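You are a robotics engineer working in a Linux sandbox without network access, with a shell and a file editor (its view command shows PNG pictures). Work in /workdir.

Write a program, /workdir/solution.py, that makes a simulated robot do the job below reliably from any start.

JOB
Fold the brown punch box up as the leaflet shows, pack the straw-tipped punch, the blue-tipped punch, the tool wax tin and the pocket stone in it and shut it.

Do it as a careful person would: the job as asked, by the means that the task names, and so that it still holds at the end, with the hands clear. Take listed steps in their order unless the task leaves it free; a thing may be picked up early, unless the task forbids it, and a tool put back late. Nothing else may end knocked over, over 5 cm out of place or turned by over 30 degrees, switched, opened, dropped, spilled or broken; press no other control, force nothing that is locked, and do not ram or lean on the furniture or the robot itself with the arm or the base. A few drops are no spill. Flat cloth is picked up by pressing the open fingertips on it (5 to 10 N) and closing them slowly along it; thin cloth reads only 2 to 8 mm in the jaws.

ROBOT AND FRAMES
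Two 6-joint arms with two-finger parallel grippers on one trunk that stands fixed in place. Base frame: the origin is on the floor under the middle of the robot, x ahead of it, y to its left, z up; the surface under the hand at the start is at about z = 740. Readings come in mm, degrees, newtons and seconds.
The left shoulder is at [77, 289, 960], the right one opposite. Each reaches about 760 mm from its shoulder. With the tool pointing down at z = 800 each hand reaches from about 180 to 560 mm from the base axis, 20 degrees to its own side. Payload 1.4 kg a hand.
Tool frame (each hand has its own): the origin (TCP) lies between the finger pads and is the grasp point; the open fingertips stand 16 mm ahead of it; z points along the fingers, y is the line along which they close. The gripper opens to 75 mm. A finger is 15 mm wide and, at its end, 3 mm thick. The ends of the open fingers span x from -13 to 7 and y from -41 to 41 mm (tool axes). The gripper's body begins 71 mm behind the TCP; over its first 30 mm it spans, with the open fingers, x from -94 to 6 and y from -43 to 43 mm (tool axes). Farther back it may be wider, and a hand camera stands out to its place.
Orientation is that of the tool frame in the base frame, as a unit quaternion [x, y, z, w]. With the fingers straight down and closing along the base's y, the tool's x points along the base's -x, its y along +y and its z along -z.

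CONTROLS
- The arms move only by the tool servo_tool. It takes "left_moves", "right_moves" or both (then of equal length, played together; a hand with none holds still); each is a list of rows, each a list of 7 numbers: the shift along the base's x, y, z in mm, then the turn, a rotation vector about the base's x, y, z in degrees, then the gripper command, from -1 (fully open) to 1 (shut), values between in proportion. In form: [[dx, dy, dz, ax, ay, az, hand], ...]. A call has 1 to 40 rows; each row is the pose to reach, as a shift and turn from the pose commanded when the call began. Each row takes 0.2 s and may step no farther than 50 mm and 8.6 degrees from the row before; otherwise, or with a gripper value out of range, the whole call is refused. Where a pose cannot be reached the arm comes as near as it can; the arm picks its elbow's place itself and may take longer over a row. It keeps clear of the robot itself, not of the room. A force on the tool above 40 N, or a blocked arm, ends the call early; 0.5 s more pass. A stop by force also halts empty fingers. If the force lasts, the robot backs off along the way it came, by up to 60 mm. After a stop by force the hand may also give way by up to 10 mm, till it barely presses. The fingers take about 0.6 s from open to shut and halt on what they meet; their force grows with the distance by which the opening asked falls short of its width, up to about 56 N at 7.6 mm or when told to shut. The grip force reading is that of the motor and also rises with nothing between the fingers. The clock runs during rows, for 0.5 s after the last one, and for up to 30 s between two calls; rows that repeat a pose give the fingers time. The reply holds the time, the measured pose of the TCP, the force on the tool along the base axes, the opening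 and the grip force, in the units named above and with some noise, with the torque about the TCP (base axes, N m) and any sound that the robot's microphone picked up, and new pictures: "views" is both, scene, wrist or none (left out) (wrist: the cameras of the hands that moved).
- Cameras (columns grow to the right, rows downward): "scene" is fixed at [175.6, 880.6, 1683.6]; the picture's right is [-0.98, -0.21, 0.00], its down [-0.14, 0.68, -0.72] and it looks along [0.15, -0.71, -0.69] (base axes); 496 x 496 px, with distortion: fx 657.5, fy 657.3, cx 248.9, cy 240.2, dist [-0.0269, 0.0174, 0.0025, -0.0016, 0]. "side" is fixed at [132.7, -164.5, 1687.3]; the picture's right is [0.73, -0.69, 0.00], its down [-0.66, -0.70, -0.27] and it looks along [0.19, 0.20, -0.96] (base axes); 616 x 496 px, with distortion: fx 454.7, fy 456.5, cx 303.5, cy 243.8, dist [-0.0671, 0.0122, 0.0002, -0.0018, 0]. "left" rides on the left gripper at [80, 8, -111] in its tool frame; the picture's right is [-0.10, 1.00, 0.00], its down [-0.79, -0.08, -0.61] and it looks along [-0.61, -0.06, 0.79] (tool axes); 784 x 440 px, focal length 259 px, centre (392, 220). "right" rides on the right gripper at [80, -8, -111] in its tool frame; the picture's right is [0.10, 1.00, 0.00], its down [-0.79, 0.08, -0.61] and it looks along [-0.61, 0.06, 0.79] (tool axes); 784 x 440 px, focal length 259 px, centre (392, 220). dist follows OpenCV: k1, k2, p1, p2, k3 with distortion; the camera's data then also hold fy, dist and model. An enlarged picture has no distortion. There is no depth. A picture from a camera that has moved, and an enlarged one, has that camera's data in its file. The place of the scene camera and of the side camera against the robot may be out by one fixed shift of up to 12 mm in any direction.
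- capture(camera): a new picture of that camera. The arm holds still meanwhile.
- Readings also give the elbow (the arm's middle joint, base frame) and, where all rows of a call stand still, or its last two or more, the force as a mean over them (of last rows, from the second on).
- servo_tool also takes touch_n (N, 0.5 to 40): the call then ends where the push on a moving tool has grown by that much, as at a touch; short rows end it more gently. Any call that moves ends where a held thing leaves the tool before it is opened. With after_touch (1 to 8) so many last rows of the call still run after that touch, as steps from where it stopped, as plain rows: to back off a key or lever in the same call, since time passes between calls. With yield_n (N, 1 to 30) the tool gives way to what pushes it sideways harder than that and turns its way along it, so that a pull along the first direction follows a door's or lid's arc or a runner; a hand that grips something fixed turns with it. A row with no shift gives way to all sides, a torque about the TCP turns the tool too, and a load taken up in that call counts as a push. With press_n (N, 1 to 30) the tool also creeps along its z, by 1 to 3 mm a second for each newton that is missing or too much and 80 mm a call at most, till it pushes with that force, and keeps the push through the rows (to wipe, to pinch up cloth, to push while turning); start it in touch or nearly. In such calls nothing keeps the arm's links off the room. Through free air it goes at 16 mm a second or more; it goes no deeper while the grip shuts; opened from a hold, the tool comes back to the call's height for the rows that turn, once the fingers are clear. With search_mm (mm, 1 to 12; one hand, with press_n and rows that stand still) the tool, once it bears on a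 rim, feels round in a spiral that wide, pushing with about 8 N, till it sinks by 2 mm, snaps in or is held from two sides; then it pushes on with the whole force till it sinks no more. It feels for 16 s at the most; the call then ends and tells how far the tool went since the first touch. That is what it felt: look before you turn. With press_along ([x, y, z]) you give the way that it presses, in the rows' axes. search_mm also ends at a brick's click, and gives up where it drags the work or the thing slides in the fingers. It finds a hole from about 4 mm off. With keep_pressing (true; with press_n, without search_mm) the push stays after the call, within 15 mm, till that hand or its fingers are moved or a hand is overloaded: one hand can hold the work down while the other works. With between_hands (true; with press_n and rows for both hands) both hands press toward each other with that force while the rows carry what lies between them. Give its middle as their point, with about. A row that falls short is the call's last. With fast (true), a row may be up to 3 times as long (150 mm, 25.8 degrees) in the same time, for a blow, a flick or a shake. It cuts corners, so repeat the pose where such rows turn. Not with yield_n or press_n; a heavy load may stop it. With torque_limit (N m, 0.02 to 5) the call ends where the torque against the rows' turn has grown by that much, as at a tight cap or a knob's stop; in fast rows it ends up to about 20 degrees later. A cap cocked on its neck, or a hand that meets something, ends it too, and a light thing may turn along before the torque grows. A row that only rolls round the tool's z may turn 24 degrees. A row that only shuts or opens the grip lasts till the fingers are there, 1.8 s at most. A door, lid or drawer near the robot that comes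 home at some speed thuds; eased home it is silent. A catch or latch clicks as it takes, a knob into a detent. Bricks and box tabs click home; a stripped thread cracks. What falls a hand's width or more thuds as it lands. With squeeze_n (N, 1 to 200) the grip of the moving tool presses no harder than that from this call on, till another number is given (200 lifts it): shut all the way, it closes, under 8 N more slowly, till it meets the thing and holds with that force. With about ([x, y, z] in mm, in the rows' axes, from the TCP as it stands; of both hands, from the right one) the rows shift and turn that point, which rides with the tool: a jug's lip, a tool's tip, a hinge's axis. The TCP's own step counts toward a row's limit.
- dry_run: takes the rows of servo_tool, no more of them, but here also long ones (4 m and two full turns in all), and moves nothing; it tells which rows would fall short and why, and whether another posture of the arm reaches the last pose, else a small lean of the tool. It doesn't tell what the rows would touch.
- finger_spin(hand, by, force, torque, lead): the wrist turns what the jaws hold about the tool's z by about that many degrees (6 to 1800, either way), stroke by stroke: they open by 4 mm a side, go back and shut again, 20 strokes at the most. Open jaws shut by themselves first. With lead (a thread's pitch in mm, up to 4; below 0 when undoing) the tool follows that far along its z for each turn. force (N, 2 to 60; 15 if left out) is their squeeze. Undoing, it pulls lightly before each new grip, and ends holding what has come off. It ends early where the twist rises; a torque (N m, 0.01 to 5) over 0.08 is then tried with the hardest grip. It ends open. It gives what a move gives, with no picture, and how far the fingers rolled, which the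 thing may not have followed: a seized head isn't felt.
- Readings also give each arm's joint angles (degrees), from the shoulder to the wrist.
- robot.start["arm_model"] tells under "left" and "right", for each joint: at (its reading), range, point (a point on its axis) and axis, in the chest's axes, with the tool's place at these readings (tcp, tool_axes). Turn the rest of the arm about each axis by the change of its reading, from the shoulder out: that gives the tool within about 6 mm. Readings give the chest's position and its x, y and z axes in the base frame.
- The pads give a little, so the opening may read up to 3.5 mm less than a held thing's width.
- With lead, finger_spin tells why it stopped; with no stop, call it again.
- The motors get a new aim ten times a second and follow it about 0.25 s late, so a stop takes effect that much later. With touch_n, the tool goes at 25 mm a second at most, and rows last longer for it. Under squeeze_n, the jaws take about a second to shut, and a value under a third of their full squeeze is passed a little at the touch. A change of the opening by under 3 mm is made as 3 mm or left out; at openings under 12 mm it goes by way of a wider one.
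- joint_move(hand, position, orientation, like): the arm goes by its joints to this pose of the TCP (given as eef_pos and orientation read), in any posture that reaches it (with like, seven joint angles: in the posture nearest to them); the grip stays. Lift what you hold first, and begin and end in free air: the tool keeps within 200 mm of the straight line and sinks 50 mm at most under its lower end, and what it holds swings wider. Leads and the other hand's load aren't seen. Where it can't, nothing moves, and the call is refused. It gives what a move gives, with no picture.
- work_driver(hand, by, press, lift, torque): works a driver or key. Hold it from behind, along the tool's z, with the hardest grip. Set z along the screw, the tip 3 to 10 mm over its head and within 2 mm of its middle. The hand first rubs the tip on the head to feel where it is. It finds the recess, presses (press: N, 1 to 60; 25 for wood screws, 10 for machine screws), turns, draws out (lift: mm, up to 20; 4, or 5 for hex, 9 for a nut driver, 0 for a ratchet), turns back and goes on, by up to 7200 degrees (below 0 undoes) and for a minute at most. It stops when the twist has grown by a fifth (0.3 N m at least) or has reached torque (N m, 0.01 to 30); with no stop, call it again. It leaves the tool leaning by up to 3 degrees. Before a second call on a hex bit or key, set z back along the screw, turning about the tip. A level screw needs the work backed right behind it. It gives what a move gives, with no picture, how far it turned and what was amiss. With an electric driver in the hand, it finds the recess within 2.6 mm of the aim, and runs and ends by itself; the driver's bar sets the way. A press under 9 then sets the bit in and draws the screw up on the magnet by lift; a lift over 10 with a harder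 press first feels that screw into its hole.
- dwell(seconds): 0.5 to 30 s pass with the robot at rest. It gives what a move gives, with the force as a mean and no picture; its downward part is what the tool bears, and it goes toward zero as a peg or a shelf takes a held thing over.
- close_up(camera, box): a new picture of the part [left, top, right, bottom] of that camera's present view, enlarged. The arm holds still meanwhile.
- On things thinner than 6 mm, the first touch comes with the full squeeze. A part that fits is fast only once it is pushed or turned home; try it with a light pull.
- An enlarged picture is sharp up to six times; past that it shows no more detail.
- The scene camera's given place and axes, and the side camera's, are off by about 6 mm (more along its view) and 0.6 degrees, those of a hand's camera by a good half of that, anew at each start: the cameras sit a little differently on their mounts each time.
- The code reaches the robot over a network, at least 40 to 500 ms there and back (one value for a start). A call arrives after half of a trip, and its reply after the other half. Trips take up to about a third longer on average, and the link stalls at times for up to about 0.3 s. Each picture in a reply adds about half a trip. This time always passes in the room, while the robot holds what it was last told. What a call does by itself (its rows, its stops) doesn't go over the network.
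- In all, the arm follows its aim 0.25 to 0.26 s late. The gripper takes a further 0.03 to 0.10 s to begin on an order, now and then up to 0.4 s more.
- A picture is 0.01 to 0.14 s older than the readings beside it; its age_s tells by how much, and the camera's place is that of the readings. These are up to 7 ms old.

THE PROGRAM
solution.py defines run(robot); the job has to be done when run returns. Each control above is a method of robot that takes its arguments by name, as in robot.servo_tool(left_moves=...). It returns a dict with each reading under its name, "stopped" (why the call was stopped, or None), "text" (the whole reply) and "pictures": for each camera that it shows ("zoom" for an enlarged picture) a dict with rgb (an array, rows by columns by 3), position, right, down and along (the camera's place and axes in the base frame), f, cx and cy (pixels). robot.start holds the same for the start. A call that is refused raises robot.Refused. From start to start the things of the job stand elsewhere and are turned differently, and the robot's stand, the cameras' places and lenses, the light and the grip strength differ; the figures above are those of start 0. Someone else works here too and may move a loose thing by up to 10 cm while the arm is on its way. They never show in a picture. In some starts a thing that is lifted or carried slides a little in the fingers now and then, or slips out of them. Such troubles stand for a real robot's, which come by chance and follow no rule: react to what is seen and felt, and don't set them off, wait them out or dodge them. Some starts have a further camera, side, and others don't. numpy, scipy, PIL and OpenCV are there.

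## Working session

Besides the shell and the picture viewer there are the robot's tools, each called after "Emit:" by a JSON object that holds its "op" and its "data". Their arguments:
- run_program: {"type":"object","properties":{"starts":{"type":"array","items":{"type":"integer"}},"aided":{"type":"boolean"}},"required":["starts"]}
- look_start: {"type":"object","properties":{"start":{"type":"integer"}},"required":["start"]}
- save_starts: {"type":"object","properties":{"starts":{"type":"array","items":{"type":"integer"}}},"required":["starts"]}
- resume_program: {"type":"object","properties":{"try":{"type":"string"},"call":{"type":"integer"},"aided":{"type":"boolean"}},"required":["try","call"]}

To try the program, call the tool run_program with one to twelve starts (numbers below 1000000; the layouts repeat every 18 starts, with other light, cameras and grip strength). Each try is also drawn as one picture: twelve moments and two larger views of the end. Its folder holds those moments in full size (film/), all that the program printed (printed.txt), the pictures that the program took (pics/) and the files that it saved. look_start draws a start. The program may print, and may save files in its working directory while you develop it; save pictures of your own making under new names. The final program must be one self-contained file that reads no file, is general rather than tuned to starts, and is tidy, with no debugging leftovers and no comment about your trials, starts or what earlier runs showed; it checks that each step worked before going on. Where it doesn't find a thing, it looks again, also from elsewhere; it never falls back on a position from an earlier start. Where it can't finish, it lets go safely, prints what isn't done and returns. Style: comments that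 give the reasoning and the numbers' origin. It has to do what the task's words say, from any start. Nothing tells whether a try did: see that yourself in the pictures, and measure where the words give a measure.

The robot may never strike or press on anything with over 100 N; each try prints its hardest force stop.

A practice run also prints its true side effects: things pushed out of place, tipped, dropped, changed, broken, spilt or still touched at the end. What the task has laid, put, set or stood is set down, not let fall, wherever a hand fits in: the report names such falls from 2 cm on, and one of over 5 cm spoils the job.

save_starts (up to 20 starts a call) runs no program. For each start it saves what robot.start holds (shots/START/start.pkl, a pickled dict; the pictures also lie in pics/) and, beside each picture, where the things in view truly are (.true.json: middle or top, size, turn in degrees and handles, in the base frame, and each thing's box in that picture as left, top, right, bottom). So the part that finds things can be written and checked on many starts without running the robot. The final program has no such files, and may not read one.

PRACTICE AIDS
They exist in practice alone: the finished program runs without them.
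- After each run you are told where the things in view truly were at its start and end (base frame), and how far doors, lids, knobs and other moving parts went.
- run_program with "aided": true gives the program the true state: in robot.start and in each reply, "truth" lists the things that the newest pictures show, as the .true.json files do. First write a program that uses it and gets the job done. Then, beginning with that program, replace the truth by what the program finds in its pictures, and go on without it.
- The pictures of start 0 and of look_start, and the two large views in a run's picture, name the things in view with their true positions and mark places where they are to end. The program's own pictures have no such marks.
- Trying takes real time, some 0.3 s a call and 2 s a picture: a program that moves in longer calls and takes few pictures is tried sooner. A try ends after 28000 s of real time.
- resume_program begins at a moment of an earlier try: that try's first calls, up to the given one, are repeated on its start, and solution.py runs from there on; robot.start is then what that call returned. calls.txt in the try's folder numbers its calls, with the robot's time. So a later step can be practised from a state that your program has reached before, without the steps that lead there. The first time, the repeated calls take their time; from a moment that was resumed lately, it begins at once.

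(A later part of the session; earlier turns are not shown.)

```bash
cd /workdir; cat src/h_carry.py src/j_job.py dev/wrap.py
```

```text
from g_bench import *
# ----------------------------------------------------------------------------------------------
# Carrying the things, and dragging the flat blank.
# ----------------------------------------------------------------------------------------------
# Corners of the hand camera, the gripper's rail and its motor, in the tool frame.
HAND_CORNERS = np.array([(x, y, z) for x, width, z in ((100, 25, -105), (100, 25, -135), (6, 43, -71), (-99, 43, -56),
                                                       (-75, 30, -170), (-15, 30, -170)) for y in (-width, width)])
CHEST_FRONT = 182          # the robot's chest overhangs the table up to x = 170
GRIP_HEIGHT = 3            # fingertips over the surface when they hold a thing
TABLE_GRID = np.dstack([*np.mgrid[150:720:5, -520:460:5], np.zeros((114, 196))])
# Where the hands come down flat beside the box (x from, to; y from, to): at both sides, and at
# the front and the lid.
HAND_LANES = [(305, 445, -280, 280), (360, 497, -370, 315)]


def cells(points):
    return np.round((points[..., :2] - TABLE_GRID[0, 0, :2]) / 5).astype(np.int32)


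def covered(outlines, margin):
    """The cells of the table grid within `margin` of these outlines."""
    mask = np.zeros(TABLE_GRID.shape[:2], np.uint8)
    for outline in outlines:
        cv2.fillPoly(mask, [cells(outline)[:, ::-1].copy()], 1)
    return cv2.dilate(mask, disc(round(margin / 5))) > 0


def touches(mask, points):
    row, column = np.moveaxis(np.clip(cells(points), 0, np.array(mask.shape) - 1), -1, 0)
    return mask[row, column].any(-1)


class Carrier(Bench):
    def find(self, thing):
        for views in self.outlooks():
            fixed = [self.rig.view(name) for name in self.rig.table_colours if name not in HANDS] if thing.lost else []
            score, centre, yaw = max((spot_thing(view, thing) for view in views + fixed), key=lambda found: found[0])
            thing.lost = score < 0.55
            if not thing.lost:
                thing.centre, thing.yaw = centre, yaw
                return
        raise Unfinished(f"the {thing.name} cannot be found")

    def survey(self, views):
        """Places the things, and notes where several pictures show bare table."""
        for thing in self.things:
            score, thing.centre, thing.yaw = max((spot_thing(view, thing) for view in views), key=lambda found: found[0])
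            if score < 0.7:
                self.find(thing)
        wood = [lookup(colour_map(view, "wood"), view.project(TABLE_GRID), np.nan) for view in views]
        self.bare_table = np.nansum(wood, 0) > np.maximum(1.5, 0.3 * np.isfinite(wood).sum(0))

    def drag_route(self):
        """Places of the blank on its way to FOR_SIDES, at most 45 degrees apart. A lid that points
        at the robot is swung round by the left, where it has to go later anyway."""
        start = np.r_[self.box.centre[:2], wrap(self.box.yaw - 75) + 75]
        stops = [start] + [stop for stop in ((400, -50, 110), (355, -50, 50)) if stop[2] < start[2] - 10] + [FOR_SIDES]
        legs = [np.linspace(a, b, int(abs(b[2] - a[2]) / 45.1) + 2)[1:] for a, b in zip(stops, stops[1:])]
        return np.vstack([start, *legs])

    def in_use(self):
        """The cells that the box or a low hand will pass over."""
        route = np.vstack([self.drag_route(), TRAY_ROUTE])
        outlines = [outline for a, b in zip(route, route[1:]) for place in np.linspace(a, b, 6)
                    for outline in Box().placed(*place).outlines()]
        outlines += [Box().placed(*place).outlines()[0] for place in (FOR_BACK, *FOR_WING.values(), FOR_FLAP, FOR_PACKING)]
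        lanes = [np.array([(x0, y0), (x0, y1), (x1, y1), (x1, y0)]) for x0, x1, y0, y1 in HAND_LANES]
        return covered(outlines, 15) | covered(lanes, 0)

    def parking_places(self, thing, hand):
        """Free places (centre, yaw) out of the way, near by and within easy reach."""
        others = covered([other.footprint() for other in self.things if other is not thing], 25)
        edge = cv2.dilate((~(self.bare_table | covered([t.footprint() for t in self.things], 20))).astype(np.uint8), disc(2))
        taken, places = self.in_use() | others | (edge > 0), []
        for yaw in (0,) if thing.round else (0, 90):
            centres = TABLE_GRID[(TABLE_GRID[..., 0] > 270) & (TABLE_GRID @ OWN_SIDE[hand] > 100) & ~taken]
            centres = centres[~touches(taken, centres[:, None] + thing.outline() @ turn(UP * yaw).T)]
            if len(centres):
                stretch = np.linalg.norm((centres - self.arms[hand].real.points[0])[:, :2], axis=1)
                cost = np.linalg.norm(centres - thing.centre, axis=1) + 3 * np.maximum(0, abs(stretch - 375) - 95)
                places.append((cost.min(), centres[cost.argmin()], None if thing.round else yaw))
        return [place[1:] for place in sorted(places, key=lambda place: place[0])]

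    def strain(self, hand, tip, axes):
        """By how many degrees the arm has to lean the hand off `axes` to get there; infinite where
        it cannot, or where the hand would meet the chest."""
        arm = self.arms[hand]
        seed = arm.rough_posture(tip, heading(axes[:, 1]) - 90)
        q = arm.posture(tip, axes, seed) if abs(seed[5]) < 108 else None
        if q is None:
            return np.inf
        tcp, R = arm.real.at(q)[:2]
        corners = tcp + HAND_CORNERS @ R.T
        if corners[:, 0].min() < CHEST_FRONT or corners[:, 2].min() < 22:
            return np.inf
        return np.linalg.norm(turn_of(R @ axes.T))

    def choose_grasp(self, thing, hand, places):
        """The hand's axes at the thing and at the place to put it, and that place. The hand may
        pitch about its closing line; leaning any other way sets one finger down before the other."""
        others = covered([other.footprint() for other in self.things if other is not thing and not other.packed], 0)
        best, tip = (np.inf,), at_height(thing.centre, GRIP_HEIGHT)
        for yaw in range(0, 360, 30) if thing.round else (thing.yaw, thing.yaw + 180):
            fingers = tip + np.array([(x, y * (thing.width / 2 + 14), 0) for x in (-8, 15) for y in (-1, 1)]) @ turn(UP * yaw).T
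            for lean, toward in [(pitch, bearing(yaw)) for pitch in (0, -12, 12, -24, 24, -35)] + [(15, X), (28, X)]:
                axes = attitude(yaw, lean, toward)
                cost = 0.3 * abs(lean) + 2 * np.degrees(abs(axes[2, 1])) + 30 * touches(others, fingers)
                cost += 2 * self.strain(hand, tip, axes) if cost < best[0] else np.inf
                for rank, (centre, lie) in enumerate(places):
                    for end_yaw in (yaw,) if lie is None else (lie, lie + 180):
                        end = turn(UP * (end_yaw - yaw)) @ axes
                        if cost < best[0]:
                            total = cost + 3 * rank + 0.03 * abs(wrap(end_yaw - yaw)) + self.strain(hand, centre + GRIP_HEIGHT * UP, end)
                            best = min(best, (total, axes, end, centre), key=lambda option: option[0])
        if best[0] == np.inf:
            raise Trouble(f"the {hand} hand has no way to take the {thing.name}")
        return best[1:]

    def pick(self, thing, hand, places):
        """Lifts the thing, and returns the hand's axes for putting it down, and where."""
        for _ in range(4):
            axes, end, place = self.choose_grasp(thing, hand, places)
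            self.over(hand, at_height(thing.centre, 70), axes, FULL_OPENING)
            score, centre, yaw = spot_thing(self.rig.view(hand), thing)
            if score < 0.55:
                raise Trouble(f"the {thing.name} is not where it was")
            shift, swing = np.linalg.norm(centre - thing.centre), wrap(yaw - thing.yaw, 180)
            thing.centre, thing.yaw = centre, yaw
            if shift < 15 and abs(swing) < 10:
                break
        self.rig.go(hand, Aim(at_height(centre, 35), turn(UP * swing) @ axes, thing.width + 24), pace=20)
        self.rig.settle(hand)
        self.rig.go(hand, Aim(at_height(centre, GRIP_HEIGHT)), pace=12)
        self.held.add(hand)
        if abs(self.rig.jaws(hand, 0, 30, rows=6) - thing.width + 1.5) > 5:
            raise Trouble(f"the fingers did not close on the {thing.name}")
        return end, place

    def carry(self, thing, hand, places, route=lambda place: []):
        """Things are carried as low as what they cross allows, so one that slips hardly falls."""
        arm = self.arms[hand]
        axes, place = self.pick(thing, hand, places)
        lift, way = at_height(thing.centre, 30), route(place)
        height = way[-1].tip[2] if way else 30
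        self.rig.go(hand, Aim(lift), pace=15)
        turning = way[-2].tip if way else at_height(place, height)
        start = way[-3].tip if len(way) > 2 else lift
        halfway = attitude(arm.azimuth((start + turning) / 2))
        wide = np.linalg.norm(turn_of(axes @ arm.aim.axes.T)) > 110
        self.rig.go(hand, *way[:-2], *[Aim((start + turning) / 2, halfway)] * int(wide), Aim(turning, axes), *way[-1:],
                    Aim(at_height(place, height)), pace=25)
        self.rig.settle(hand)
        self.rig.go(hand, Aim(place + 12 * UP), pace=15)
        self.rig.go(hand, Aim(place + (GRIP_HEIGHT - 1) * UP), pace=6, hold=2)
        self.let_go(hand, thing.width + 9)

    def clear_bench(self):
        """Sets aside whatever lies where the box or a hand has to go."""
        def in_the_way():
            used = self.in_use()
            return [thing for thing in self.things if touches(used, thing.footprint())]

        for _ in range(4 * len(self.things)):
            if not in_the_way():
                return
            # The farthest first, since it may lie where a nearer one is to go.
            thing = max(in_the_way(), key=lambda t: t.centre[0])
            hand = "left" if thing.centre[1] > 0 else "right"
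            try:
                self.stand_by(OTHER[hand])
                self.carry(thing, hand, self.parking_places(thing, hand))
                score, centre, yaw = spot_thing(self.rig.view(hand), thing)
                if score < 0.55:
                    raise Trouble(f"the {thing.name} is not where it was put")
                thing.centre, thing.yaw = centre, yaw
            except Trouble as trouble:
                print(f"clearing the bench: {trouble}; trying again")
                self.free_hands()
                self.find(thing)
        raise Unfinished("clearing the bench")

    def drag(self, attempt):
        """Two fingertips press on the flat blank and slide it: they grip it better than the table does."""
        x, y, yaw = self.drag_route()[1]
        swing = wrap(yaw - self.box.yaw)
        # The tips stand across the robot's front halfway through the turn, as near to it as the card allows.
        along = np.clip((400 - self.box.centre[0]) * self.box.rear[0], -25, 35)
        spots = {hand: along * X + 85 * turn(-UP * (self.box.yaw + swing / 2)) @ OWN_SIDE[hand] for hand in HANDS}
        self.rig.travel({hand: Aim(self.box.spot(*spots[hand][:2], 45), facing(OWN_SIDE[hand], 25), 0) for hand in HANDS},
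                        self.clearance)
        self.glance("right")
        self.rig.move({hand: [Aim(self.box.spot(*spots[hand][:2], z)) for z in (12, 2)] + [Aim(force=-6 * UP)]
                       for hand in HANDS}, pace=10)
        start = np.r_[self.box.centre[:2], yaw - swing]
        self.box = self.box.placed(x, y, yaw)
        self.rig.move({hand: [Aim(Box().placed(*place).spot(*spots[hand][:2], 2)) for place in np.linspace(start, (x, y, yaw), 5)[1:]]
                       for hand in HANDS}, pace=10, hold=2)
        self.rig.move({hand: [Aim(arm.tip, force=-4 * UP), Aim(force=ZERO), Aim(arm.tip + 30 * UP)]
                       for hand, arm in self.arms.items()}, pace=10)


from i_fold import *
# ----------------------------------------------------------------------------------------------
# Packing and shutting.
# ----------------------------------------------------------------------------------------------
class Job(Folder):
    def in_box(self, thing):
        u, v, _ = ((thing.footprint() - self.box.centre) @ turn(UP * self.box.yaw)).T
        return -62 < u.min() and u.max() < 68 and abs(v).max() < 80

    def pack_thing(self, thing, attempt):
        self.find(thing)
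        u, v, _ = (thing.centre - self.box.centre) @ turn(UP * self.box.yaw)
        hand = "left" if v > 0 else "right"
        self.stand_by(OTHER[hand])

        def route(place):
            # Round the raised lid, then up just high enough to cross the 48 mm wall.
            round_lid = [Aim(self.box.spot(60, np.sign(v) * 210, 30))] * int(u > 60)
            outside = at_height(round_lid[0].tip if round_lid else thing.centre, 0) - self.box.spot(0, 0)
            outside = self.box.spot(0, 0) + unit(outside) * min(165, np.linalg.norm(outside))
            return round_lid + [Aim(at_height(outside, 40)), Aim(at_height(outside, 64))]

        self.carry(thing, hand, [(self.box.spot(*thing.berth, CARD), self.box.yaw + 90)], route)
        score, centre, yaw = spot_thing(self.rig.view(hand), thing, CARD)
        if score > 0.3:
            thing.centre, thing.yaw = centre, yaw
            thing.packed = self.in_box(thing)

    def pack(self):
        for thing in self.things:
            self.move_box(FOR_PACKING)
            self.persist(f"packing the {thing.name}", partial(self.pack_thing, thing), lambda: thing.packed, 6)

    def shut_lid(self, attempt):
        """The left finger brings the lid over; the right one bends the flap back until its edge
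        clears the front wall, and the lid goes down with flap and wings inside."""
        self.move_box(FOR_FRONT)
        rig, box, rear = self.rig, self.box, self.box.rear

        def on_lid(wall, lid, u, lean, force, forward=0, gap=3.5):
            bent = box.bent({"back wall": wall, "lid": lid})
            return Aim(bent.point("lid", u, 0, -gap), facing(rear, lean), 0, force * bent.inward("lid") - forward * rear)

        def on_flap(lid, flap, force, gap=3.5):
            bent = box.bent({"back wall": 90, "lid": lid, "flap": flap})
            return Aim(bent.point("flap", 257, 0, -gap), facing(-rear, np.interp(flap, [56, 104], [40, 55])), 0,
                       force * bent.inward("flap"))

        wall, lid, flap = (self.angle(name) for name in ("back wall", "lid", "flap"))
        self.over("right", box.spot(-72, 0, 12), facing(-rear, 55))
        self.over("left", on_lid(wall, lid, 235, 62, 0, gap=75).tip + 30 * rear, facing(rear, 62))
        rig.go("left", on_lid(wall, lid, 215, 62, 0, gap=25), pace=15)
        self.expect("back wall", 88, 20, 95)
        self.expect("lid", 90, 0, 100)
        self.expect("flap", 85, 30, 100)
        rig.go("left", on_lid(wall, lid, 215, 62, 0), on_lid(60, 13, 205, 58, 1.2), on_lid(80, 25, 190, 52, 1.8),
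               on_lid(88, 40, 180, 48, 2.5), on_lid(90, 52, 175, 42, 3), on_lid(90, 62, 175, 38, 3.3), pace=8, hold=3)
        ready = on_flap(59, flap, 0, gap=20)
        rig.go("right", Aim(box.spot(-110, 0, 60)), Aim(ready.tip - 30 * rear, ready.axes), ready, pace=15)
        rig.settle("right")
        rig.go("right", on_flap(59, flap, 1), pace=5)
        for flap, lid, push, press in ((70, 61, 3, 3), (85, 62, 4, 3), (100, 63, 5, 3), (115, 64, 5.5, 3),
                                       (116, 70, 5.5, 3.5), (112, 77, 5.5, 4), (105, 80, 5, 5)):
            # The left finger takes up the right one's push, which would open the back wall.
            tuck = on_flap(lid, flap, push)
            rig.move({"right": [tuck], "left": [on_lid(90, lid, 175, 38, press, max(0, tuck.force @ rear - 2))]}, pace=5)
        rig.move({"right": [Aim(box.spot(-54, 0, 49), force=2 * rear)], "left": [on_lid(90, 85, 175, 38, 7, 1)]}, pace=5, hold=2)
        tip = self.arms["right"].tip
        rig.move({"right": [Aim(tip - 3 * rear, force=ZERO), Aim(tip - 30 * rear + 12 * UP)],
                  "left": [on_lid(90, 80, 175, 38, 6, 2)]}, pace=6, hold=2)
        rig.go("left", on_lid(90, 90, 175, 35, 5, 2), pace=5, hold=3)
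        rig.go("left", Aim(force=ZERO), Aim(self.arms["left"].aim.tip + 60 * UP + 30 * rear), pace=8)

    def is_shut(self):
        return self.angle("back wall") > 80 and self.angle("back wall") + self.angle("lid") > 175

    def do(self):
        self.survey(self.calibrate())
        self.clear_bench()
        self.look()
        self.fold()
        self.pack()
        self.persist("shutting the lid", self.shut_lid, self.is_shut)


def run(robot):
    job = Job(robot)
    try:
        job.do()
        print("The box is folded, packed and shut.")
    except (Unfinished, Trouble) as failure:
        job.free_hands()
        print(f"Not done: {failure}.")
"""Development harness: logs against the truth, saves views, and pickles the job for resuming."""
import sys,os,pickle,glob,time,traceback; sys.path[:0]=['/workdir/src']
import j_job,g_bench,d_rig,h_carry
from j_job import *
np.set_printoptions(suppress=True,linewidth=200,precision=1)
ALIAS={'lid flap':'flap','left lid wing':'left wing','right lid wing':'right wing'}
class D: truth=Box(); things={}; n=0; log=[]; cheat=True; aided=False; seen=set(); tilt=0; job=None; verbose=True; fresh=set(); trace=False; prev=None
def short(n): return ''.join(w[0] for w in n.split())
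def read(r):
    if r.get('truth'): D.fresh=set()
    for t in r.get('truth') or []:
        D.aided=True; n=t['name'].replace('brown punch box','').strip(); n=ALIAS.get(n,n)
        if n=='': D.truth=Box(np.array(t['centre'],float),wrap(t['yaw']+90),D.truth.angles); D.tilt=t['tilt']; D.fresh.add('base')
        elif n in NAMES: D.truth.angles[n]=t['now']; D.fresh.add(n)
        elif 'centre' in t: D.things[n]=t
def desc(b): return ' '.join(f'{short(n)}={a:.0f}' for n,a in b.angles.items() if abs(a)>.6)
_call=Rig.call
class Spy:
    def __init__(s,r): s.r=r; s.start=r.start; s.Refused=r.Refused
    def __getattr__(s,name):
        def f(**k):
            r=getattr(s.r,name)(**k); D.n+=1; read(r); D.last=r
            ex=[l for l in r['text'].split('\n') if l and not l.startswith(('left_','right_','chest','time','stop')) and 'joints allow' not in l and 'picture' not in l and '.png' not in l and l!='taken' and 'times;' not in l]
            if ex or r.get('stopped'): print('  !!',D.n,name,str(ex)[:260],r.get('stopped'))
            if D.trace and name=='servo_tool':
                read(s.r.capture(camera=D.trace if isinstance(D.trace,str) else 'side')); D.n+=1
                fr=sys._getframe(1); 
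                while fr.f_code.co_filename.endswith('d_rig.py'): fr=fr.f_back
                now=dict(D.truth.angles); pl=D.truth.place; pv=D.prev or ({k:0 for k in now},pl*0); ch=' '.join(f'{short(k)}={a:.0f}' for k,a in now.items() if abs(a-pv[0][k])>1.5)
                if ch or abs(wrap(pl-pv[1])).max()>1.5: print('    ~',D.n,fr.f_code.co_name,fr.f_lineno,pl if abs(wrap(pl-pv[1])).max()>1.5 else '',ch); D.prev=(now,pl)
            return r
        return f
def key(r): return np.array([r['time_s'],r['left_eef_pos'][0],r['right_eef_pos'][0]])
def mark(job,tag):
    job.rig.call('dwell',seconds=.5); rb=job.rig.robot; job.rig.robot=None
    pickle.dump((job,D.truth,D.things,D.n),open('/workdir/dev/state2/%.1f_%.1f_%.1f.pkl'%tuple(key(D.last)),'wb')); job.rig.robot=rb; print('MARK',tag,'call',D.n,'t',D.last['time_s'])
def begin(robot):
    robot=Spy(robot)
    if robot.start['time_s']>0:
        f=min(glob.glob('/workdir/dev/state2/*.pkl'),key=lambda f:abs(np.array(os.path.basename(f)[:-4].split('_'),float)-key(robot.start)).sum())
        job,D.truth,D.things,D.n=pickle.load(open(f,'rb')); job.rig.robot=robot; D.aided='truth' in robot.start
        for a in job.arms.values(): a.asked=getattr(a,'asked',a.aim.opening)
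        if abs(np.array(os.path.basename(f)[:-4].split('_'),float)-key(robot.start)).sum()>.5:
            print('NO EXACT STATE',f)
            for a in job.arms.values(): a.read(robot.start); a.sliding*=0; a.anchor()
            job.rig.call('capture',camera='scene'); job.rig.call('capture',camera='right'); job.box=Box(D.truth.centre-job.off,D.truth.yaw,D.truth.angles); job.unsure={}
    else: job=Job(robot); read(robot.start)
    D.job=job; return job
def tips(job,tag=''):
    print('   ',D.n,tag,' | '.join(f"{h[0]} {a.tip} lag {a.aim.tip-a.tip} o {a.opening}" for h,a in job.arms.items()))
def T(job,tag='',h='right'):
    job.rig.call('capture',camera=h); print('    T',D.n,tag,D.truth.place,desc(D.truth))
def zoom(job,cam='side',half=130,P=None):
    if not hasattr(job,'cams'): return
    v=job.cams[cam]; P=job.box.centre+20*UP if P is None else P; c=v.project(P); h=half*v.focal[0]/np.linalg.norm(P-v.place); H,W=v.shape; hx=h*W/H; c=np.clip(c,[hx,h],[W-hx,H-h])
    job.rig.call('close_up',camera=cam,box=[int(c[0]-hx),int(c[1]-h),int(c[0]+hx),int(c[1]+h)]); print('    Z',D.n,desc(D.truth))
_measure=Bench.measure
def measure(self,views,reach=0):
    before,unsure=self.box,dict(self.unsure); raw=[(v.rgb,v.place.copy(),v.axes.copy(),v.table) for v in views]; t0=time.process_time()
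    ok=_measure(self,views,reach); n,sh=agreement(views,self.box); who=sys._getframe(2).f_code.co_name+'/'+sys._getframe(1).f_code.co_name
    s=f'  {D.n} {who} {"ok" if ok else "FAIL"} n{n} {sh:.2f}'+(' R' if reach else '')
    if D.aided:
        tr=D.truth; err={k:self.box.angles[k]-tr.angles[k] for k in NAMES[1:]}; d=wrap(self.box.place-tr.place)
        s+=f' d{d} '+' '.join(f'{short(k)}={tr.angles[k]:.0f}{err[k]:+.0f}' for k in err if k in unsure or abs(err[k])>4)
        with open('views.pkl','ab') as f: pickle.dump((D.n,raw,before,unsure,Box(tr.centre,tr.yaw,tr.angles),who),f)
        if D.cheat and (not ok or abs(d).max()>15): self.box=Box(tr.centre-getattr(self,'off',ZERO),tr.yaw,tr.angles); self.unsure={}; ok=True; s+=' CHEAT POSE'
        elif D.cheat:
            bad={k:tr.angles[k] for k in err if abs(err[k])>8}
            if bad: self.box=self.box.bent(bad); s+=' CHEAT'
    else:
        s+=f' {self.box.place} '+' '.join(f'{short(k)}={self.box.angles[k]:.0f}' for k in unsure)
        with open('views.pkl','ab') as f: pickle.dump((D.n,raw,before,unsure,self.box,who),f)
    print(s); return ok
Bench.measure=measure
_persist=Bench.persist
def persist(self,what,act,done,tries=4):
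    def act2(attempt): mark(self,f'{what} #{attempt}'); act(attempt)
    return _persist(self,what,act2,done,tries)
Bench.persist=persist
_cal=Bench.calibrate
def calibrate(self):
    self.cams={}
    for n,p in self.rig.robot.start['pictures'].items():
        v=View(p); v.shape=v.rgb.shape[:2]; v.rgb=v.red=v.warm=v.light=v.shade=v.clear=None; self.cams[n]=v
    V=_cal(self); print('CAL',len(V),self.box.place,wrap(self.box.place-D.truth.place),*(a.errors[:6] for a in self.arms.values()))
    self.off=D.truth.centre-self.box.centre; return V
Bench.calibrate=calibrate
_carry=Carrier.carry
def carry(self,thing,hand,places,*a):
    t=D.things.get(thing.name); print('  carry',D.n,thing.name,hand,thing.centre,f'{thing.yaw:.0f}',t and (t['centre'],t['yaw']),'->',places[:1]); _carry(self,thing,hand,places,*a)
Carrier.carry=carry
def main(robot,fn):
    job=begin(robot)
    try: fn(job); print('FINISHED')
    except (Unfinished,Trouble) as e: print('FAILED',repr(e)); traceback.print_exc(limit=-3,file=sys.stdout)
    print('END',D.n,D.truth.place,desc(D.truth),'cpu',round(time.process_time()))

def F(job,tag='',h='right'):
    job.rig.call('capture',camera=h); a=D.truth.angles; arm=job.arms[h]; loc=(arm.tip+job.off*[1,1,0]-D.truth.centre*[1,1,0])@turn(UP*D.truth.yaw)
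    print(f"    F {D.n} {tag}: fw {a['front wall']:.1f} wt {a['wall top']:.1f} iw {a['inner wall']:.1f} sum {a['wall top']+a['inner wall']:.1f} box",D.truth.place,'tilt',D.tilt,'tip',loc,'o',arm.opening,'gf',D.last.get(h+'_gripper_force'),'clicks',job.rig.clicks)
```

```bash
cd /workdir; cat src/i_fold.py; cat dev/pr.sh dev/last.sh; cat dev/vw.py
```

```text
from h_carry import *
# ----------------------------------------------------------------------------------------------
# Folding. A crease is elastic for 15 degrees, and past that keeps about 0.6 of its bend, so a
# panel that is to stand square by itself is bent to about 160 degrees.
# ----------------------------------------------------------------------------------------------
LOCKED = {"front wall": 89.5, "wall top": 84, "inner wall": 95, "left side": 90, "right side": 90,
          "left front ear": 90, "right front ear": 90}


class Folder(Carrier):
    def angle(self, name):
        return self.box.angles[name]

    def pry(self, hand, name):
        """A flat panel leaves no gap for a finger. One fingertip pushes 12 N against its cut edge
        and lifts it by friction past the elastic range, which leaves it some 6 mm off the table."""
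        arm, holder, length, push, lift = self.arms[hand], self.arms[OTHER[hand]], 44.5, 12, 5.5
        crease, out = self.box.crease(name)
        self.over(hand, at_height(crease + out * (length + 12), 30), facing(out))
        self.glance(hand)
        crease, hold = at_height(self.box.crease(name)[0], 0), holder.aim.force
        self.rig.move({hand: [Aim(crease + out * (length + 10) + UP), Aim(crease + out * (length + 10), force=-2 * UP),
                              Aim(crease + out * (length + 3)), Aim(force=-2 * UP - push * out)],
                       holder.hand: [Aim(), Aim(), Aim(), Aim(force=hold + 0.6 * push * out)]}, pace=8)
        start = arm.tip

        def aim(angle, force):
            return Aim(crease + 3 * out + length * arc(out, angle), force=force * arc(out, angle + 90) - push * arc(out, angle))

        self.expect(name, 9, 0, 30)
        self.rig.go(hand, aim(0, 0), aim(4, 0.5 * lift), aim(10, 0.9 * lift), pace=2)
        last = None
        for _ in range(14):
            reach, height = length - (start - arm.tip) @ out, arm.tip[2] - start[2] - 1
            angle = heading((reach, height))
            if angle > 26 or np.hypot(reach, height) < length - 15:
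                break
            # The lift is trimmed so that the edge rises 3 degrees a step.
            lift += 0 if last is None else np.clip(0.22 * (3 - angle + last), -0.5, 0.6)
            last = angle
            self.rig.go(hand, aim(angle + 4, lift), pace=1.5)
        self.rig.call("dwell", seconds=2)
        self.rig.move({hand: [Aim(at_height(crease + out * (length + 20), arm.tip[2] + 3), force=ZERO)],
                       holder.hand: [Aim(force=hold)]}, pace=12)

    def scoop(self, hand, name, radius, lift):
        """With the fingertip under a panel's edge, raises the panel to 38 degrees."""
        crease, out = self.box.crease(name)
        self.rig.go(hand, *[Aim(at_height(crease, 0) + radius * arc(out, angle),
                                force=share * lift * arc(out, angle + 90) - inward * arc(out, angle))
                            for angle, inward, share in ((12, 2.5, 0.7), (25, 2, 1), (38, 1, 1))], pace=max(4, radius / 10))

    def raise_side(self, side, attempt):
        """The box's left side is on the robot's left here, so the hand of that name works it."""
        name, hand, holder = side + " side", side, OTHER[side]
        arm, radius, top = self.arms[hand], 35, 159 + 3 * attempt
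        self.pin(holder, 0, -12 * OWN_SIDE[side][1], 35, 18)
        if self.angle(name) < 5:
            self.pry(hand, name)
        crease, out = self.box.crease(name)

        def aim(angle, gap, force):
            lean = np.interp(angle, [40, 90, 150], [52, 35, 15])
            return Aim(crease + radius * arc(out, angle) + gap * arc(out, angle - 90), facing(out, lean),
                       force=force * arc(out, angle + 90))

        foot, first = at_height(crease, 2.5), max(55, self.angle(name))
        self.rig.travel({hand: Aim(foot + 66 * out + 22 * UP, facing(out, 52), 0)}, 30 if self.unsure else self.clearance)
        if self.angle(name) < 35:
            self.rig.go(hand, Aim(foot + 56 * out), Aim(foot + 36.5 * out, force=-1.5 * out), pace=6)
            self.scoop(hand, name, 36.5, 5)
            self.expect(name, 42, 0, 60)
            self.glance(hand)
            if self.angle(name) < 20:
                raise Trouble("the finger did not get under the side")
        self.expect(name, 94, 10, 115)
        # Past the upright the ears catch on the flat walls and are bent backward.
        for end in ("front", "back"):
            self.expect(f"{side} {end} ear", -39, -65, 5)
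        force = 4.5
        for angle in [*np.arange(first, top, 15), *[top] * 6]:
            gap = np.interp(angle, [100, 150], [4, 1.5])
            self.rig.go(hand, aim(angle, gap, force), pace=6)
            reached = wrap(heading(((arm.tip - crease) @ out, (arm.tip - crease)[2])) - 90) + 90 + np.degrees(gap / radius)
            if reached > top - 1.5:
                break
            force = np.clip(force + 0.3 * radius * np.radians(angle - reached), 2.7, 16)
        self.rig.call("dwell", seconds=3)
        self.rig.go(hand, *[aim(angle, 4, 0) for angle in np.arange(top - 5, 55, -12)], pace=10)
        self.rig.go(hand, Aim(at_height(crease + 50 * out, 90)))
        self.unpin(holder)

    def turn_tray(self, attempt):
        """The right hand takes the box by its right side and turns the lid to the left."""
        self.stand_by("left")
        out = self.box.crease("right side")[1]
        axes = attitude(self.box.yaw, 90 - self.angle("right side"), out)
        self.pinch("right", lambda: self.box.point("right side", 0, -100), axes, squeeze=25)
        self.slide("right", *[place for place in TRAY_ROUTE[1:-1] if place[2] > self.box.yaw + 5], FOR_FRONT)
        self.let_go("right")

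    def along_panel(self, hand, place, direction, middle=0):
        """The hand's yaw that lays the fingers' flat on an upright panel that points that way.
        Of the two that do, it is the one nearest the wrist's middle after turning by `middle`."""
        azimuth = self.arms[hand].azimuth(place)
        return azimuth + wrap(direction + middle - azimuth, 180) - middle, azimuth

    def push_ear(self, hand, name, top, force):
        """A fingertip on the ear's outside leads it round the corner."""
        out = self.box.crease(PANELS[name][0])[1]
        along = self.box.rear * PANELS[name][2][0]
        sense = np.sign(np.cross(along, -out)[2])
        # The hand starts leaning off the box; on the far side less outward, to stay within reach.
        toward = unit(along + out * (0.62 if out[0] > 0 else 1))

        def aim(angle, gap, push=0, up=0):
            corner = self.box.spot(PANELS[name][1][0], np.sign(PANELS[name][1][1]) * 76.5)
            yaw, azimuth = self.along_panel(hand, corner, heading(along), sense * 90)
            normal = arc(along, angle + 90, -out)
            tip = corner + 37 * arc(along, angle, -out) - gap * normal + (np.interp(angle, [30, 70], [14, 27]) + up) * UP
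            yaw = np.clip(yaw + sense * angle, azimuth - 98, azimuth + 98)
            return Aim(tip, attitude(yaw, np.interp(angle, [60, 110], [22, 3]), toward), 0, push * normal)

        first = self.angle(name) - 10
        self.rig.travel({hand: aim(first, 16, up=50)}, self.clearance)
        self.glance(hand)
        self.rig.go(hand, aim(first, 16), pace=15)
        self.expect(name, 0.58 * top, 0, 115)
        self.rig.go(hand, *[aim(angle, 4, force) for angle in np.linspace(first, top, 16)], pace=8)
        self.rig.call("dwell", seconds=2)
        self.rig.go(hand, *[aim(angle, 8) for angle in np.linspace(top, 70, 6)], aim(70, 8, up=60), pace=10)

    def fold_ears(self, end, attempt):
        """One hand folds the two ears of an end while the other holds the far end down."""
        hand, u, top, force = ("left", -80, 160, 2.0) if end == "back" else ("right", 80, 145, 1.6)
        self.pin(OTHER[hand], u, 0, 25, 14)
        for name in self.open_ears(end):
            self.push_ear(hand, name, top + 5 * attempt, force + 0.4 * attempt)
        self.unpin(OTHER[hand])

    def open_ears(self, end):
        """The front wall pushes its ears home as it rises; the back ones must leave room for the wings."""
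        return [name for name in (f"right {end} ear", f"left {end} ear") if self.angle(name) < (86 if end == "back" else 72)]

    def open_sides(self):
        return [name for name in ("left side", "right side") if self.angle(name) < 87]

    def square_sides(self, attempt):
        """Folding the ears eases the sides outward, which lifts the ears into the wall top's way."""
        self.pin("left", 8, 0, 28, 16, 14)
        for name in ("left side", "right side"):
            crease, out = self.box.crease(name)
            place = crease - 20 * self.box.rear
            # The finger's straight edge or its flat meets the card; the camera keeps off the left wrist.
            axes = attitude(0 if out[0] > 0 else -53, 15, unit(0.7 * out - self.box.rear))
            self.over("right", at_height(place + 32 * out, 30), axes)
            self.expect(name, 90, 70, 105)
            self.rig.go("right", Aim(at_height(place + 6 * out, 30)), Aim(force=-(3.3 + attempt) * out), pace=6, hold=3)
            self.rig.go("right", Aim(at_height(place + 25 * out, 30), force=ZERO), Aim(at_height(place + 25 * out, 80)), pace=15)
        self.unpin("left")

    def get_under_front(self):
        """The left hand tips the box up by its near side, so the right finger can slip under."""
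        rear, lean = self.box.rear, 52
        self.over("right", self.box.spot(-185, 0, 25), facing(-rear, lean))
        out = self.box.crease("left side")[1]
        axes = attitude(wrap(self.box.yaw, 360) - 180, 90 - self.angle("left side"), out)
        self.pinch("left", lambda: self.box.point("left side", -10, 100), axes, squeeze=40)
        grip, pivot, tilt = self.arms["left"].aim, self.box.spot(264, 0), turn(np.cross(UP, rear) * 4)
        self.rig.go("left", Aim(pivot + tilt @ (grip.tip - pivot), tilt @ grip.axes), pace=8, hold=2)
        self.rig.go("right", Aim(self.box.spot(-172, 0, 5)), Aim(self.box.spot(-146, 0, 5)), pace=8)
        self.rig.go("left", Aim(grip.tip + 3 * UP, grip.axes), pace=8)
        self.let_go("left")

    def roll_front(self, attempt):
        """Leaflet steps 4 and 5. One finger raises the front wall by the inner wall's outside and
        leads that over the top; the other finger comes down behind, and the jaws close the two."""
        hand, rig = "right", self.rig
        self.get_under_front()
        self.expect("front wall", 5, 0, 12)
        self.pin("left", 12, 0, 32, 16, 14)
        out = -self.box.rear
        self.scoop(hand, "front wall", 82, 2.6)
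        self.expect("front wall", 90, 0, 95)
        self.expect("wall top", 85, 0, 100)
        self.expect("inner wall", 94, 0, 105)

        def lead(wall, top, inner, lean, opening, force, gap=3, inward=0):
            box = self.box.bent({"front wall": wall, "wall top": top, "inner wall": inner})
            tip = box.point("inner wall", -145, 0, -gap) + arc(out, -lean) * (opening / 2 + 1.5 * (opening > 0))
            return Aim(tip, facing(out, lean), opening, force * box.inward("inner wall") - inward * out)

        rig.go(hand, lead(45, 6, 6, 48, 0, 2.6), lead(55, 6, 6, 42, 21, 2.6), lead(65, 6, 6, 38, 42, 2.6),
               lead(90, 6, 6, 35, 42, 3), pace=6)
        rig.go(hand, lead(90, 25, 12, 32, 42, 4), lead(90, 50, 12, 28, 42, 4, inward=1),
               lead(90, 78, 12, 22, 42, 4, gap=2, inward=2), pace=6, hold=3)
        for height, lean, opening, force in ((32, 12, 39, 7), (28, 4, 36, 9), (24, 0, 36, 9)):
            tip = self.box.spot(-65.5, 0, height) - arc(out, -lean) * opening / 2
            rig.go(hand, Aim(tip, facing(out, lean), opening, -force * UP - 3 * out), pace=4, hold=3)
        rig.jaws(hand, 36)
        self.held.add(hand)
        rig.go(hand, Aim(self.box.spot(-53.5, 0, 18), opening=24, force=-2 * UP - 2 * out),
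               Aim(self.box.spot(-60.6, 0, 18), opening=0, force=-2 * UP), pace=3, hold=5)
        self.click_tabs()
        self.unpin("left")

    def click_tabs(self):
        """The tabs now ride on the base, over their slots. The jaws stroke down the doubled wall
        with a light squeeze: the table bears the outer wall, so friction drags the inner one home."""
        for squeeze in (10, 13, 8, 16, 11):
            clicked = self.rig.clicks >= 2
            self.rig.jaws("right", 22)
            self.rig.go("right", Aim(self.box.spot(-60, 0, 34), force=ZERO), pace=10)
            self.rig.jaws("right", 0, squeeze, rows=8)
            self.rig.go("right", Aim(self.box.spot(-60.6, 0, 8), force=-(squeeze + 6) * UP - 3 * self.box.rear), pace=3, hold=2)
            if clicked:
                break
        if self.rig.clicks >= 2:
            self.box = self.box.bent(LOCKED)
            self.unsure = {}
        self.let_go("right")

    def hold_front(self):
        self.pinch("right", lambda: self.box.spot(-60.6, 0, 20), attitude(self.box.yaw - 90), 34)

    def raise_back(self, attempt):
        """The right hand tips the box so that the left finger can slip under the lid. The finger
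        then walks in toward the back wall as both rise."""
        rig = self.rig
        self.hold_front()
        self.slide("right", FOR_BACK)
        rig.go("right", Aim(force=-12 * UP))
        rear, grip = self.box.rear, self.arms["right"].aim
        self.over("left", self.box.spot(290, 0, 35), facing(rear, 55))
        self.glance("left")

        def aim(wall, lid, u, force, gap=3.5, lean=55):
            box, name = self.box.bent({"back wall": wall, "lid": lid}), "lid" if u > 109 else "back wall"
            return Aim(box.point(name, u, 0, -gap), facing(rear, lean), 0, force * box.inward(name))

        self.expect("back wall", 42, 0, 70)
        self.expect("lid", 7, 0, 30)
        pivot, tilt = self.box.spot(-65, 0), turn(np.cross(rear, UP) * 11)
        rig.go("right", Aim(force=ZERO), Aim(pivot + tilt @ (grip.tip - pivot) + 12 * UP, tilt @ grip.axes), pace=10, hold=3)
        rig.go("left", Aim(self.box.spot(279, 0, 8)), Aim(self.box.spot(242, 0, 8)), aim(10, 2, 243, 0), pace=10)
        rig.go("right", Aim(grip.tip, grip.axes), Aim(force=-12 * UP), pace=10)
        rig.go("left", aim(25, 6, 240, 0.8), aim(40, 12, 235, 1), aim(55, 22, 220, 1.3), aim(70, 22, 180, 2),
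               aim(80, 20, 140, 3), aim(88, 16, 112, 5), aim(90, 16, 100, 7.5), pace=11, hold=4)
        rig.go("left", aim(90, 16, 100, 0, 20, 60), aim(90, 0, 105, 0, 130, 62), pace=12)
        rig.go("left", Aim(self.arms["left"].aim.tip + 30 * rear + 150 * UP, facing(rear, 30)))
        self.let_go("right")

    def fold_wing(self, side, attempt):
        """The left hand takes the wing from the lid's end and rolls it over its crease."""
        name, sign, top = side + " wing", OWN_SIDE[side][1], 168 + 3 * attempt
        self.hold_front()
        self.slide("right", FOR_WING[side])
        self.rig.go("right", Aim(force=-12 * UP))

        def aim(angle, back=0):
            # The fingers slant 18 degrees off the crease, which keeps the gripper clear of the lid.
            box = self.box.bent({name: angle})
            R = box.frame(name)[0]
            along, outward = R[:, 0], R[:, 1] * sign
            x, z = arc(-outward, 18, along), -arc(along, 18, outward)
            return Aim(box.point(name, 192, sign * 99) - back * z, np.c_[x, np.cross(z, x), z])

        first = self.angle(name)
        self.pinch("left", lambda: aim(first).tip, aim(first).axes, 40, 200)
        self.expect(name, 86, 0, 110)
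        self.rig.go("left", *map(aim, np.linspace(first, top, 19)), pace=8, hold=4)
        self.rig.go("left", *map(aim, np.linspace(top, 92, 7)), pace=8, hold=2)
        self.let_go("left", 22)
        self.let_go("right")

    def fold_flap(self, attempt):
        """The right hand takes the flap from above and turns it over toward the box."""
        self.move_box(FOR_FLAP)
        self.stand_by("left", 180)
        rear, slope = self.box.rear, self.angle("back wall") + self.angle("lid")

        def aim(angle):
            return Aim(self.box.crease("flap")[0] + 13 * arc(rear, angle), facing(rear, 90 - angle))

        self.pinch("right", lambda: self.box.point("flap", 241, 0) + 6 * rear, facing(rear, -3), 50, 30)
        self.expect("back wall", 35, 20, 60)
        self.expect("flap", 56, 0, 90)
        top = slope + 108 + 8 * attempt
        self.rig.go("right", *map(aim, np.linspace(93, top, 9)), pace=8, hold=4)
        self.rig.go("right", *map(aim, np.linspace(top, slope + 60, 5)), pace=8)
        self.let_go("right", 30)

    def move_box(self, place):
        def shift(attempt):
            self.stand_by("left")
            self.hold_front()
            self.slide("right", place)
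            self.let_go("right")

        self.persist("moving the box", shift, lambda: self.is_at(place))

    def fold(self):
        self.persist("placing the flat box", self.drag, lambda: self.is_at(FOR_SIDES, 9), tries=10)
        for side in ("right", "left"):
            self.persist(f"raising the {side} side", partial(self.raise_side, side), lambda: self.angle(side + " side") > 85, 6)
        self.persist("turning the box", self.turn_tray, lambda: self.is_at(FOR_FRONT, 15))
        for end in ("back", "front"):
            self.persist(f"folding the {end} ears", partial(self.fold_ears, end), lambda: not self.open_ears(end))
        self.persist("squaring the sides", self.square_sides, lambda: not self.open_sides())
        self.persist("locking the front wall", self.roll_front, lambda: self.rig.clicks >= 2)
        self.persist("raising the back wall", self.raise_back, lambda: self.angle("back wall") > 30)
        for side in HANDS:
            self.persist(f"folding the {side} wing", partial(self.fold_wing, side), lambda: self.angle(side + " wing") > 78)
        self.persist("folding the flap", self.fold_flap, lambda: self.angle("flap") > 45)


#!/bin/bash
d=$(ls -d /workdir/runs/* | sort | tail -1); sed -e 's/ box \[/ [/; s/ tilt 0//' $d/printed.txt | cut -c1-${2:-200} | head -${1:-60}
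#!/bin/bash
# usage: last.sh cols width pattern...  -> montage of the newest run's pictures
d=$(ls -d /workdir/runs/* | sort | tail -1); c=$1; w=$2; shift 2; f=""
for p in "$@"; do f="$f $(ls $d/pics/$p.png)"; done
python3 /workdir/dev/mont.py /workdir/dev/m1.png $c $w $f
import sys,pickle,glob; sys.path[:0]=['/workdir/src','/workdir/dev']
from j_job import *
np.set_printoptions(suppress=True,linewidth=200,precision=1)
def short(n): return ''.join(w[0] for w in n.split())
def load(run):
    out=[]
    for p in glob.glob(f'/workdir/runs/{run}*/views.pkl'):
        with open(p,'rb') as f:
            while True:
                try: out.append(pickle.load(f))
                except EOFError: break
    return out
def mk(raw):
    V=[]
    for rgb,place,axes,table in raw:
        V.append(View(dict(rgb=rgb,position=place+TABLE_TOP,right=axes[:,0],down=axes[:,1],along=axes[:,2],f=raw_f,cx=392,cy=220),table))
    return V
raw_f=258.9
def draw(v,box,z=3,pad=15,pts=True):
    E=Edges(v,box,NAMES); s=E.support(); allp=np.vstack([v.project(o) for o in box.outlines()]); H,W=v.rgb.shape[:2]
    x0,y0=np.clip(allp.min(0)-pad,0,[W-50,H-50]).astype(int); x1,y1=np.clip(allp.max(0)+pad,[x0+50,y0+50],[W,H]).astype(int)
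    im=cv2.resize(np.clip(v.rgb[y0:y1,x0:x1]*(200/np.percentile(v.rgb,97)),0,255).astype(np.uint8),None,fx=z,fy=z,interpolation=cv2.INTER_CUBIC)
    if pts:
        for p,q,b in zip(E.px,s,E.band): cv2.circle(im,tuple(np.round((p-[x0,y0])*z).astype(int)),2,((0,255,0) if b else (0,255,255)) if q>0 else (255,0,0) if q<0 else (0,0,255),-1)
    return im
def save(ims,cols=2,name='/workdir/dev/m1.png'):
    h=max(i.shape[0] for i in ims); w=max(i.shape[1] for i in ims); out=np.zeros((h*((len(ims)+cols-1)//cols),w*cols,3),np.uint8)
    for k,i in enumerate(ims): out[k//cols*h:k//cols*h+i.shape[0],k%cols*w:k%cols*w+i.shape[1]]=i
    cv2.imwrite(name,out[...,::-1]); print(out.shape)
```

```bash
cd /workdir; grep -h "^END" runs/06[0-8]*/printed.txt | cut -c1-150; ls runs/068_start13; ls runs | head -40; df -h /workdir | tail -1; free -g | head -2; nproc
```

```text
END 354 [399. -44.  96.] ls=92 lfe=83 lbe=94 rs=77 rfe=82 rbe=71 cpu 54
END 327 [386. -50.  90.] fw=2 wt=2 iw=2 bw=1 ls=92 lfe=83 lbe=94 rs=83 rfe=82 rbe=77 cpu 3
END 375 [385. -34.  90.] fw=90 wt=73 iw=108 ls=90 lfe=90 lbe=94 rs=90 rfe=90 rbe=88 cpu 4
END 334 [386. -48.  90.] fw=90 wt=98 iw=38 ls=90 lfe=90 lbe=94 rs=90 rfe=90 rbe=89 cpu 4
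END 360 [387. -35.  91.] fw=90 wt=82 iw=82 ls=90 lfe=90 lbe=94 rs=90 rfe=90 rbe=88 cpu 1
END 361 [386. -44.  90.] fw=87 wt=69 iw=87 ls=90 lfe=90 lbe=94 rs=90 rfe=90 rbe=88 cpu 2
END 398 [385. -48.  90.] fw=89 wt=84 iw=95 ls=90 lfe=90 lbe=94 rs=90 rfe=90 rbe=89 cpu 4
END 547 [ 402. -125.  105.] fw=89 wt=81 iw=98 bw=39 f=-4 ls=90 lfe=90 lbe=94 lw=89 rs=90 rfe=90 rbe=89 rw=89 cpu 9
END 774 [387. -51.  89.] fw=89 wt=81 iw=98 bw=87 l=96 f=84 ls=90 lfe=90 lbe=89 lw=88 rs=90 rfe=90 rbe=89 rw=88 cpu 12
calls.txt
film
film.png
pics
printed.txt
solution.py
views.pkl
002_start14
003_start2
004_start13
004_start2
005_start13
006_start13
007_start13
008_start13
009_start13
010_start13
011_start13
012_start13
013_start13
014_start13
015_start13
016_start13
017_start13
018_start13
019_start13
020_start13
021_start13
022_start13
023_start13
024_start13
025_start13
026_start13
027_start13
028_start13
029_start13
030_start13
031_start13
032_start13
033_start13
034_start13
035_start13
036_start13
037_start13
038_start13
039_start13
040_start13
/dev/vda        252G  2.7G   79G   4% /
               total        used        free      shared  buff/cache   available
Mem:               3           0           3           0           0           3
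2
```

```bash
cd /workdir; cut -c1-170 runs/060_start13/printed.txt | grep -v '~' | head -90
```

```text
CAL 22 [356.2 -48.7  -2.5] [-3.8  1.3  0.5] [-0.6 -0.1  0.1  2.3 -0.   2.8] [ 0.5  0.1  0.1 -2.4  0.4 -2.2]
  carry 35 pocket stone right [ 499.2 -210.4    8. ] 91 ([499.0, -212.0, 748.0], -100.0) -> [(array([ 510., -220.,    0.]), 90)]
  carry 53 straw-tipped punch left [466.1 134.3   9.5] 327 ([471.0, 128.0, 749.0], -31.0) -> [(array([525., 255.,   0.]), 90)]
  carry 71 tool wax tin right [ 407.3 -228.4    9. ] 0 ([406.0, -231.0, 749.0], -53.0) -> [(array([ 330., -310.,    0.]), None)]
  carry 90 blue-tipped punch left [389.9 243.    8.5] 215 ([395.0, 243.0, 748.0], -146.0) -> [(array([390., 330.,   0.]), 0)]
  111 do/look ok n418 0.94 d[-3.8  1.3  0.5] 
MARK placing the flat box #0 call 112 t 188.0
  116 drag/glance ok n168 0.95 d[-3.6  1.   0.4] 
  124 persist/look ok n451 0.96 d[-3.3  0.7  0.1] 
MARK placing the flat box #1 call 125 t 206.6
  127 drag/glance ok n157 0.90 d[-4.4  0.1 -0.1] 
  135 persist/look ok n433 0.94 d[-4.2  1.1  0.6] 
MARK placing the flat box #2 call 136 t 222.0
  140 drag/glance ok n160 0.91 d[-2.6 -0.1  0.4] 
  148 persist/look ok n434 0.95 d[-4.6  0.3  0.8] 
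MARK raising the right side #0 call 149 t 239.6
  151 pin/glance ok n153 0.83 d[-5.4 -0.3  0.8] 
  154 pry/glance ok n127 0.92 d[-4.1  0.9  0.9] 
  169 raise_side/glance ok n141 0.86 d[-4.9  2.6  0.8] rs=48-2
  190 persist/look ok n410 0.84 d[-3.3  2.4  0.7] rs=93-1 rfe=-39+39 rbe=-39+39 CHEAT
MARK raising the left side #0 call 191 t 308.6
  193 pin/glance ok n201 0.93 d[-5.   2.1  0.8] rfe=-39-5
  196 pry/glance ok n111 0.93 d[-4.4 -0.3  0.7] rfe=-39-5
  206 raise_side/glance ok n159 0.88 d[-4.4 -2.3  0.6] ls=47-2
  226 persist/look ok n450 0.78 d[-3.4  1.6  0.3] ls=93-0 lfe=-38+38 lbe=-38+38 CHEAT
MARK turning the box #0 call 227 t 371.1
  230 pinch/glance ok n226 0.85 d[-3.3  2.   0.3] 
  241 persist/look ok n631 0.92 d[-1.1  0.6  0.8] ls=93+4
MARK folding the back ears #0 call 242 t 398.0
  245 pin/glance ok n296 0.84 d[-1.3 -0.4  0.6] ls=93+4
  249 push_ear/glance ok n235 0.84 d[2.2 0.5 0.9] ls=93+5
  257 push_ear/glance ok n320 0.92 d[-0.6  0.   1.1] lfe=-38-4 rbe=89+11 CHEAT
  265 persist/look ok n631 0.89 d[-2.5  0.9  0.8] ls=82+5 lbe=94+1
MARK folding the front ears #0 call 266 t 460.4
  268 pin/glance ok n303 0.92 d[-3.2 -0.9  0.6] ls=82+4
  271 push_ear/glance ok n239 0.82 d[ 1.3 -1.   0.6] ls=82+8
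  277 push_ear/glance ok n202 0.81 d[-0.9  2.3  0.6] rfe=82-2
  287 persist/look ok n623 0.86 d[-1.3  0.9  0.7] ls=82+4 lfe=83-5
MARK squaring the sides #0 call 288 t 519.6
  291 pin/glance ok n223 0.82 d[-2.1  0.5  0.7] ls=82+4 lfe=83-7
  !! 297 servo_tool ['the left forearm leant on something, up to 9 N'] None
  306 persist/look ok n652 0.88 d[-1.4 -0.4  0.7] ls=92+4 lfe=83-5 rs=83+0 rbe=71+17 CHEAT
MARK squaring the sides #1 call 307 t 557.2
  311 pin/glance ok n234 0.90 d[-1.5  1.2  0.9] lfe=83-6
  !! 313 servo_tool ['the left forearm leant on something, up to 6 N'] None
  !! 316 servo_tool ['right hand out of reach, approached as far as the arm can: row 4 (row 4: the arm would meet the other arm; short by 6.0 mm and 0.0 degrees)'] None
  !! 317 servo_tool ['the left forearm leant on something, up to 8 N'] None
  323 persist/look ok n667 0.91 d[-2.2  0.2  0.7] lfe=83-6 rs=78+1
MARK squaring the sides #2 call 324 t 587.9
  327 pin/glance ok n236 0.93 d[-2.2  1.3  0.8] lfe=83-6
  !! 329 servo_tool ['the left forearm leant on something, up to 6 N'] None
  !! 333 servo_tool ['the left forearm leant on something, up to 6 N'] None
  339 persist/look ok n582 0.88 d[-2.4  0.3  0.9] rs=78+0
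MARK squaring the sides #3 call 340 t 618.6
  343 pin/glance ok n216 0.89 d[-1.8  1.8  1. ] 
  !! 345 servo_tool ['the left forearm leant on something, up to 10 N'] stopped in row 19 (left hand): the arm was blocked (hand on something outside); the commanded pose
squaring the sides: stopped in row 19 (left hand): the arm was blocked (hand on something outside); the commanded pose is now the measured one; trying again
  354 persist/look ok n546 0.86 d[-1.1  1.   0.5] 
FAILED Unfinished('squaring the sides')
Traceback (most recent call last):
  File "/workdir/src/i_fold.py", line 298, in fold
    self.persist("squaring the sides", self.square_sides, lambda: not self.open_sides())
  File "/workdir/dev/wrap.py", line 67, in persist
    return _persist(self,what,act2,done,tries)
  File "/workdir/src/g_bench.py", line 101, in persist
    raise Unfinished(what)
g_bench.Unfinished: squaring the sides
END 354 [399. -44.  96.] ls=92 lfe=83 lbe=94 rs=77 rfe=82 rbe=71 cpu 54
```

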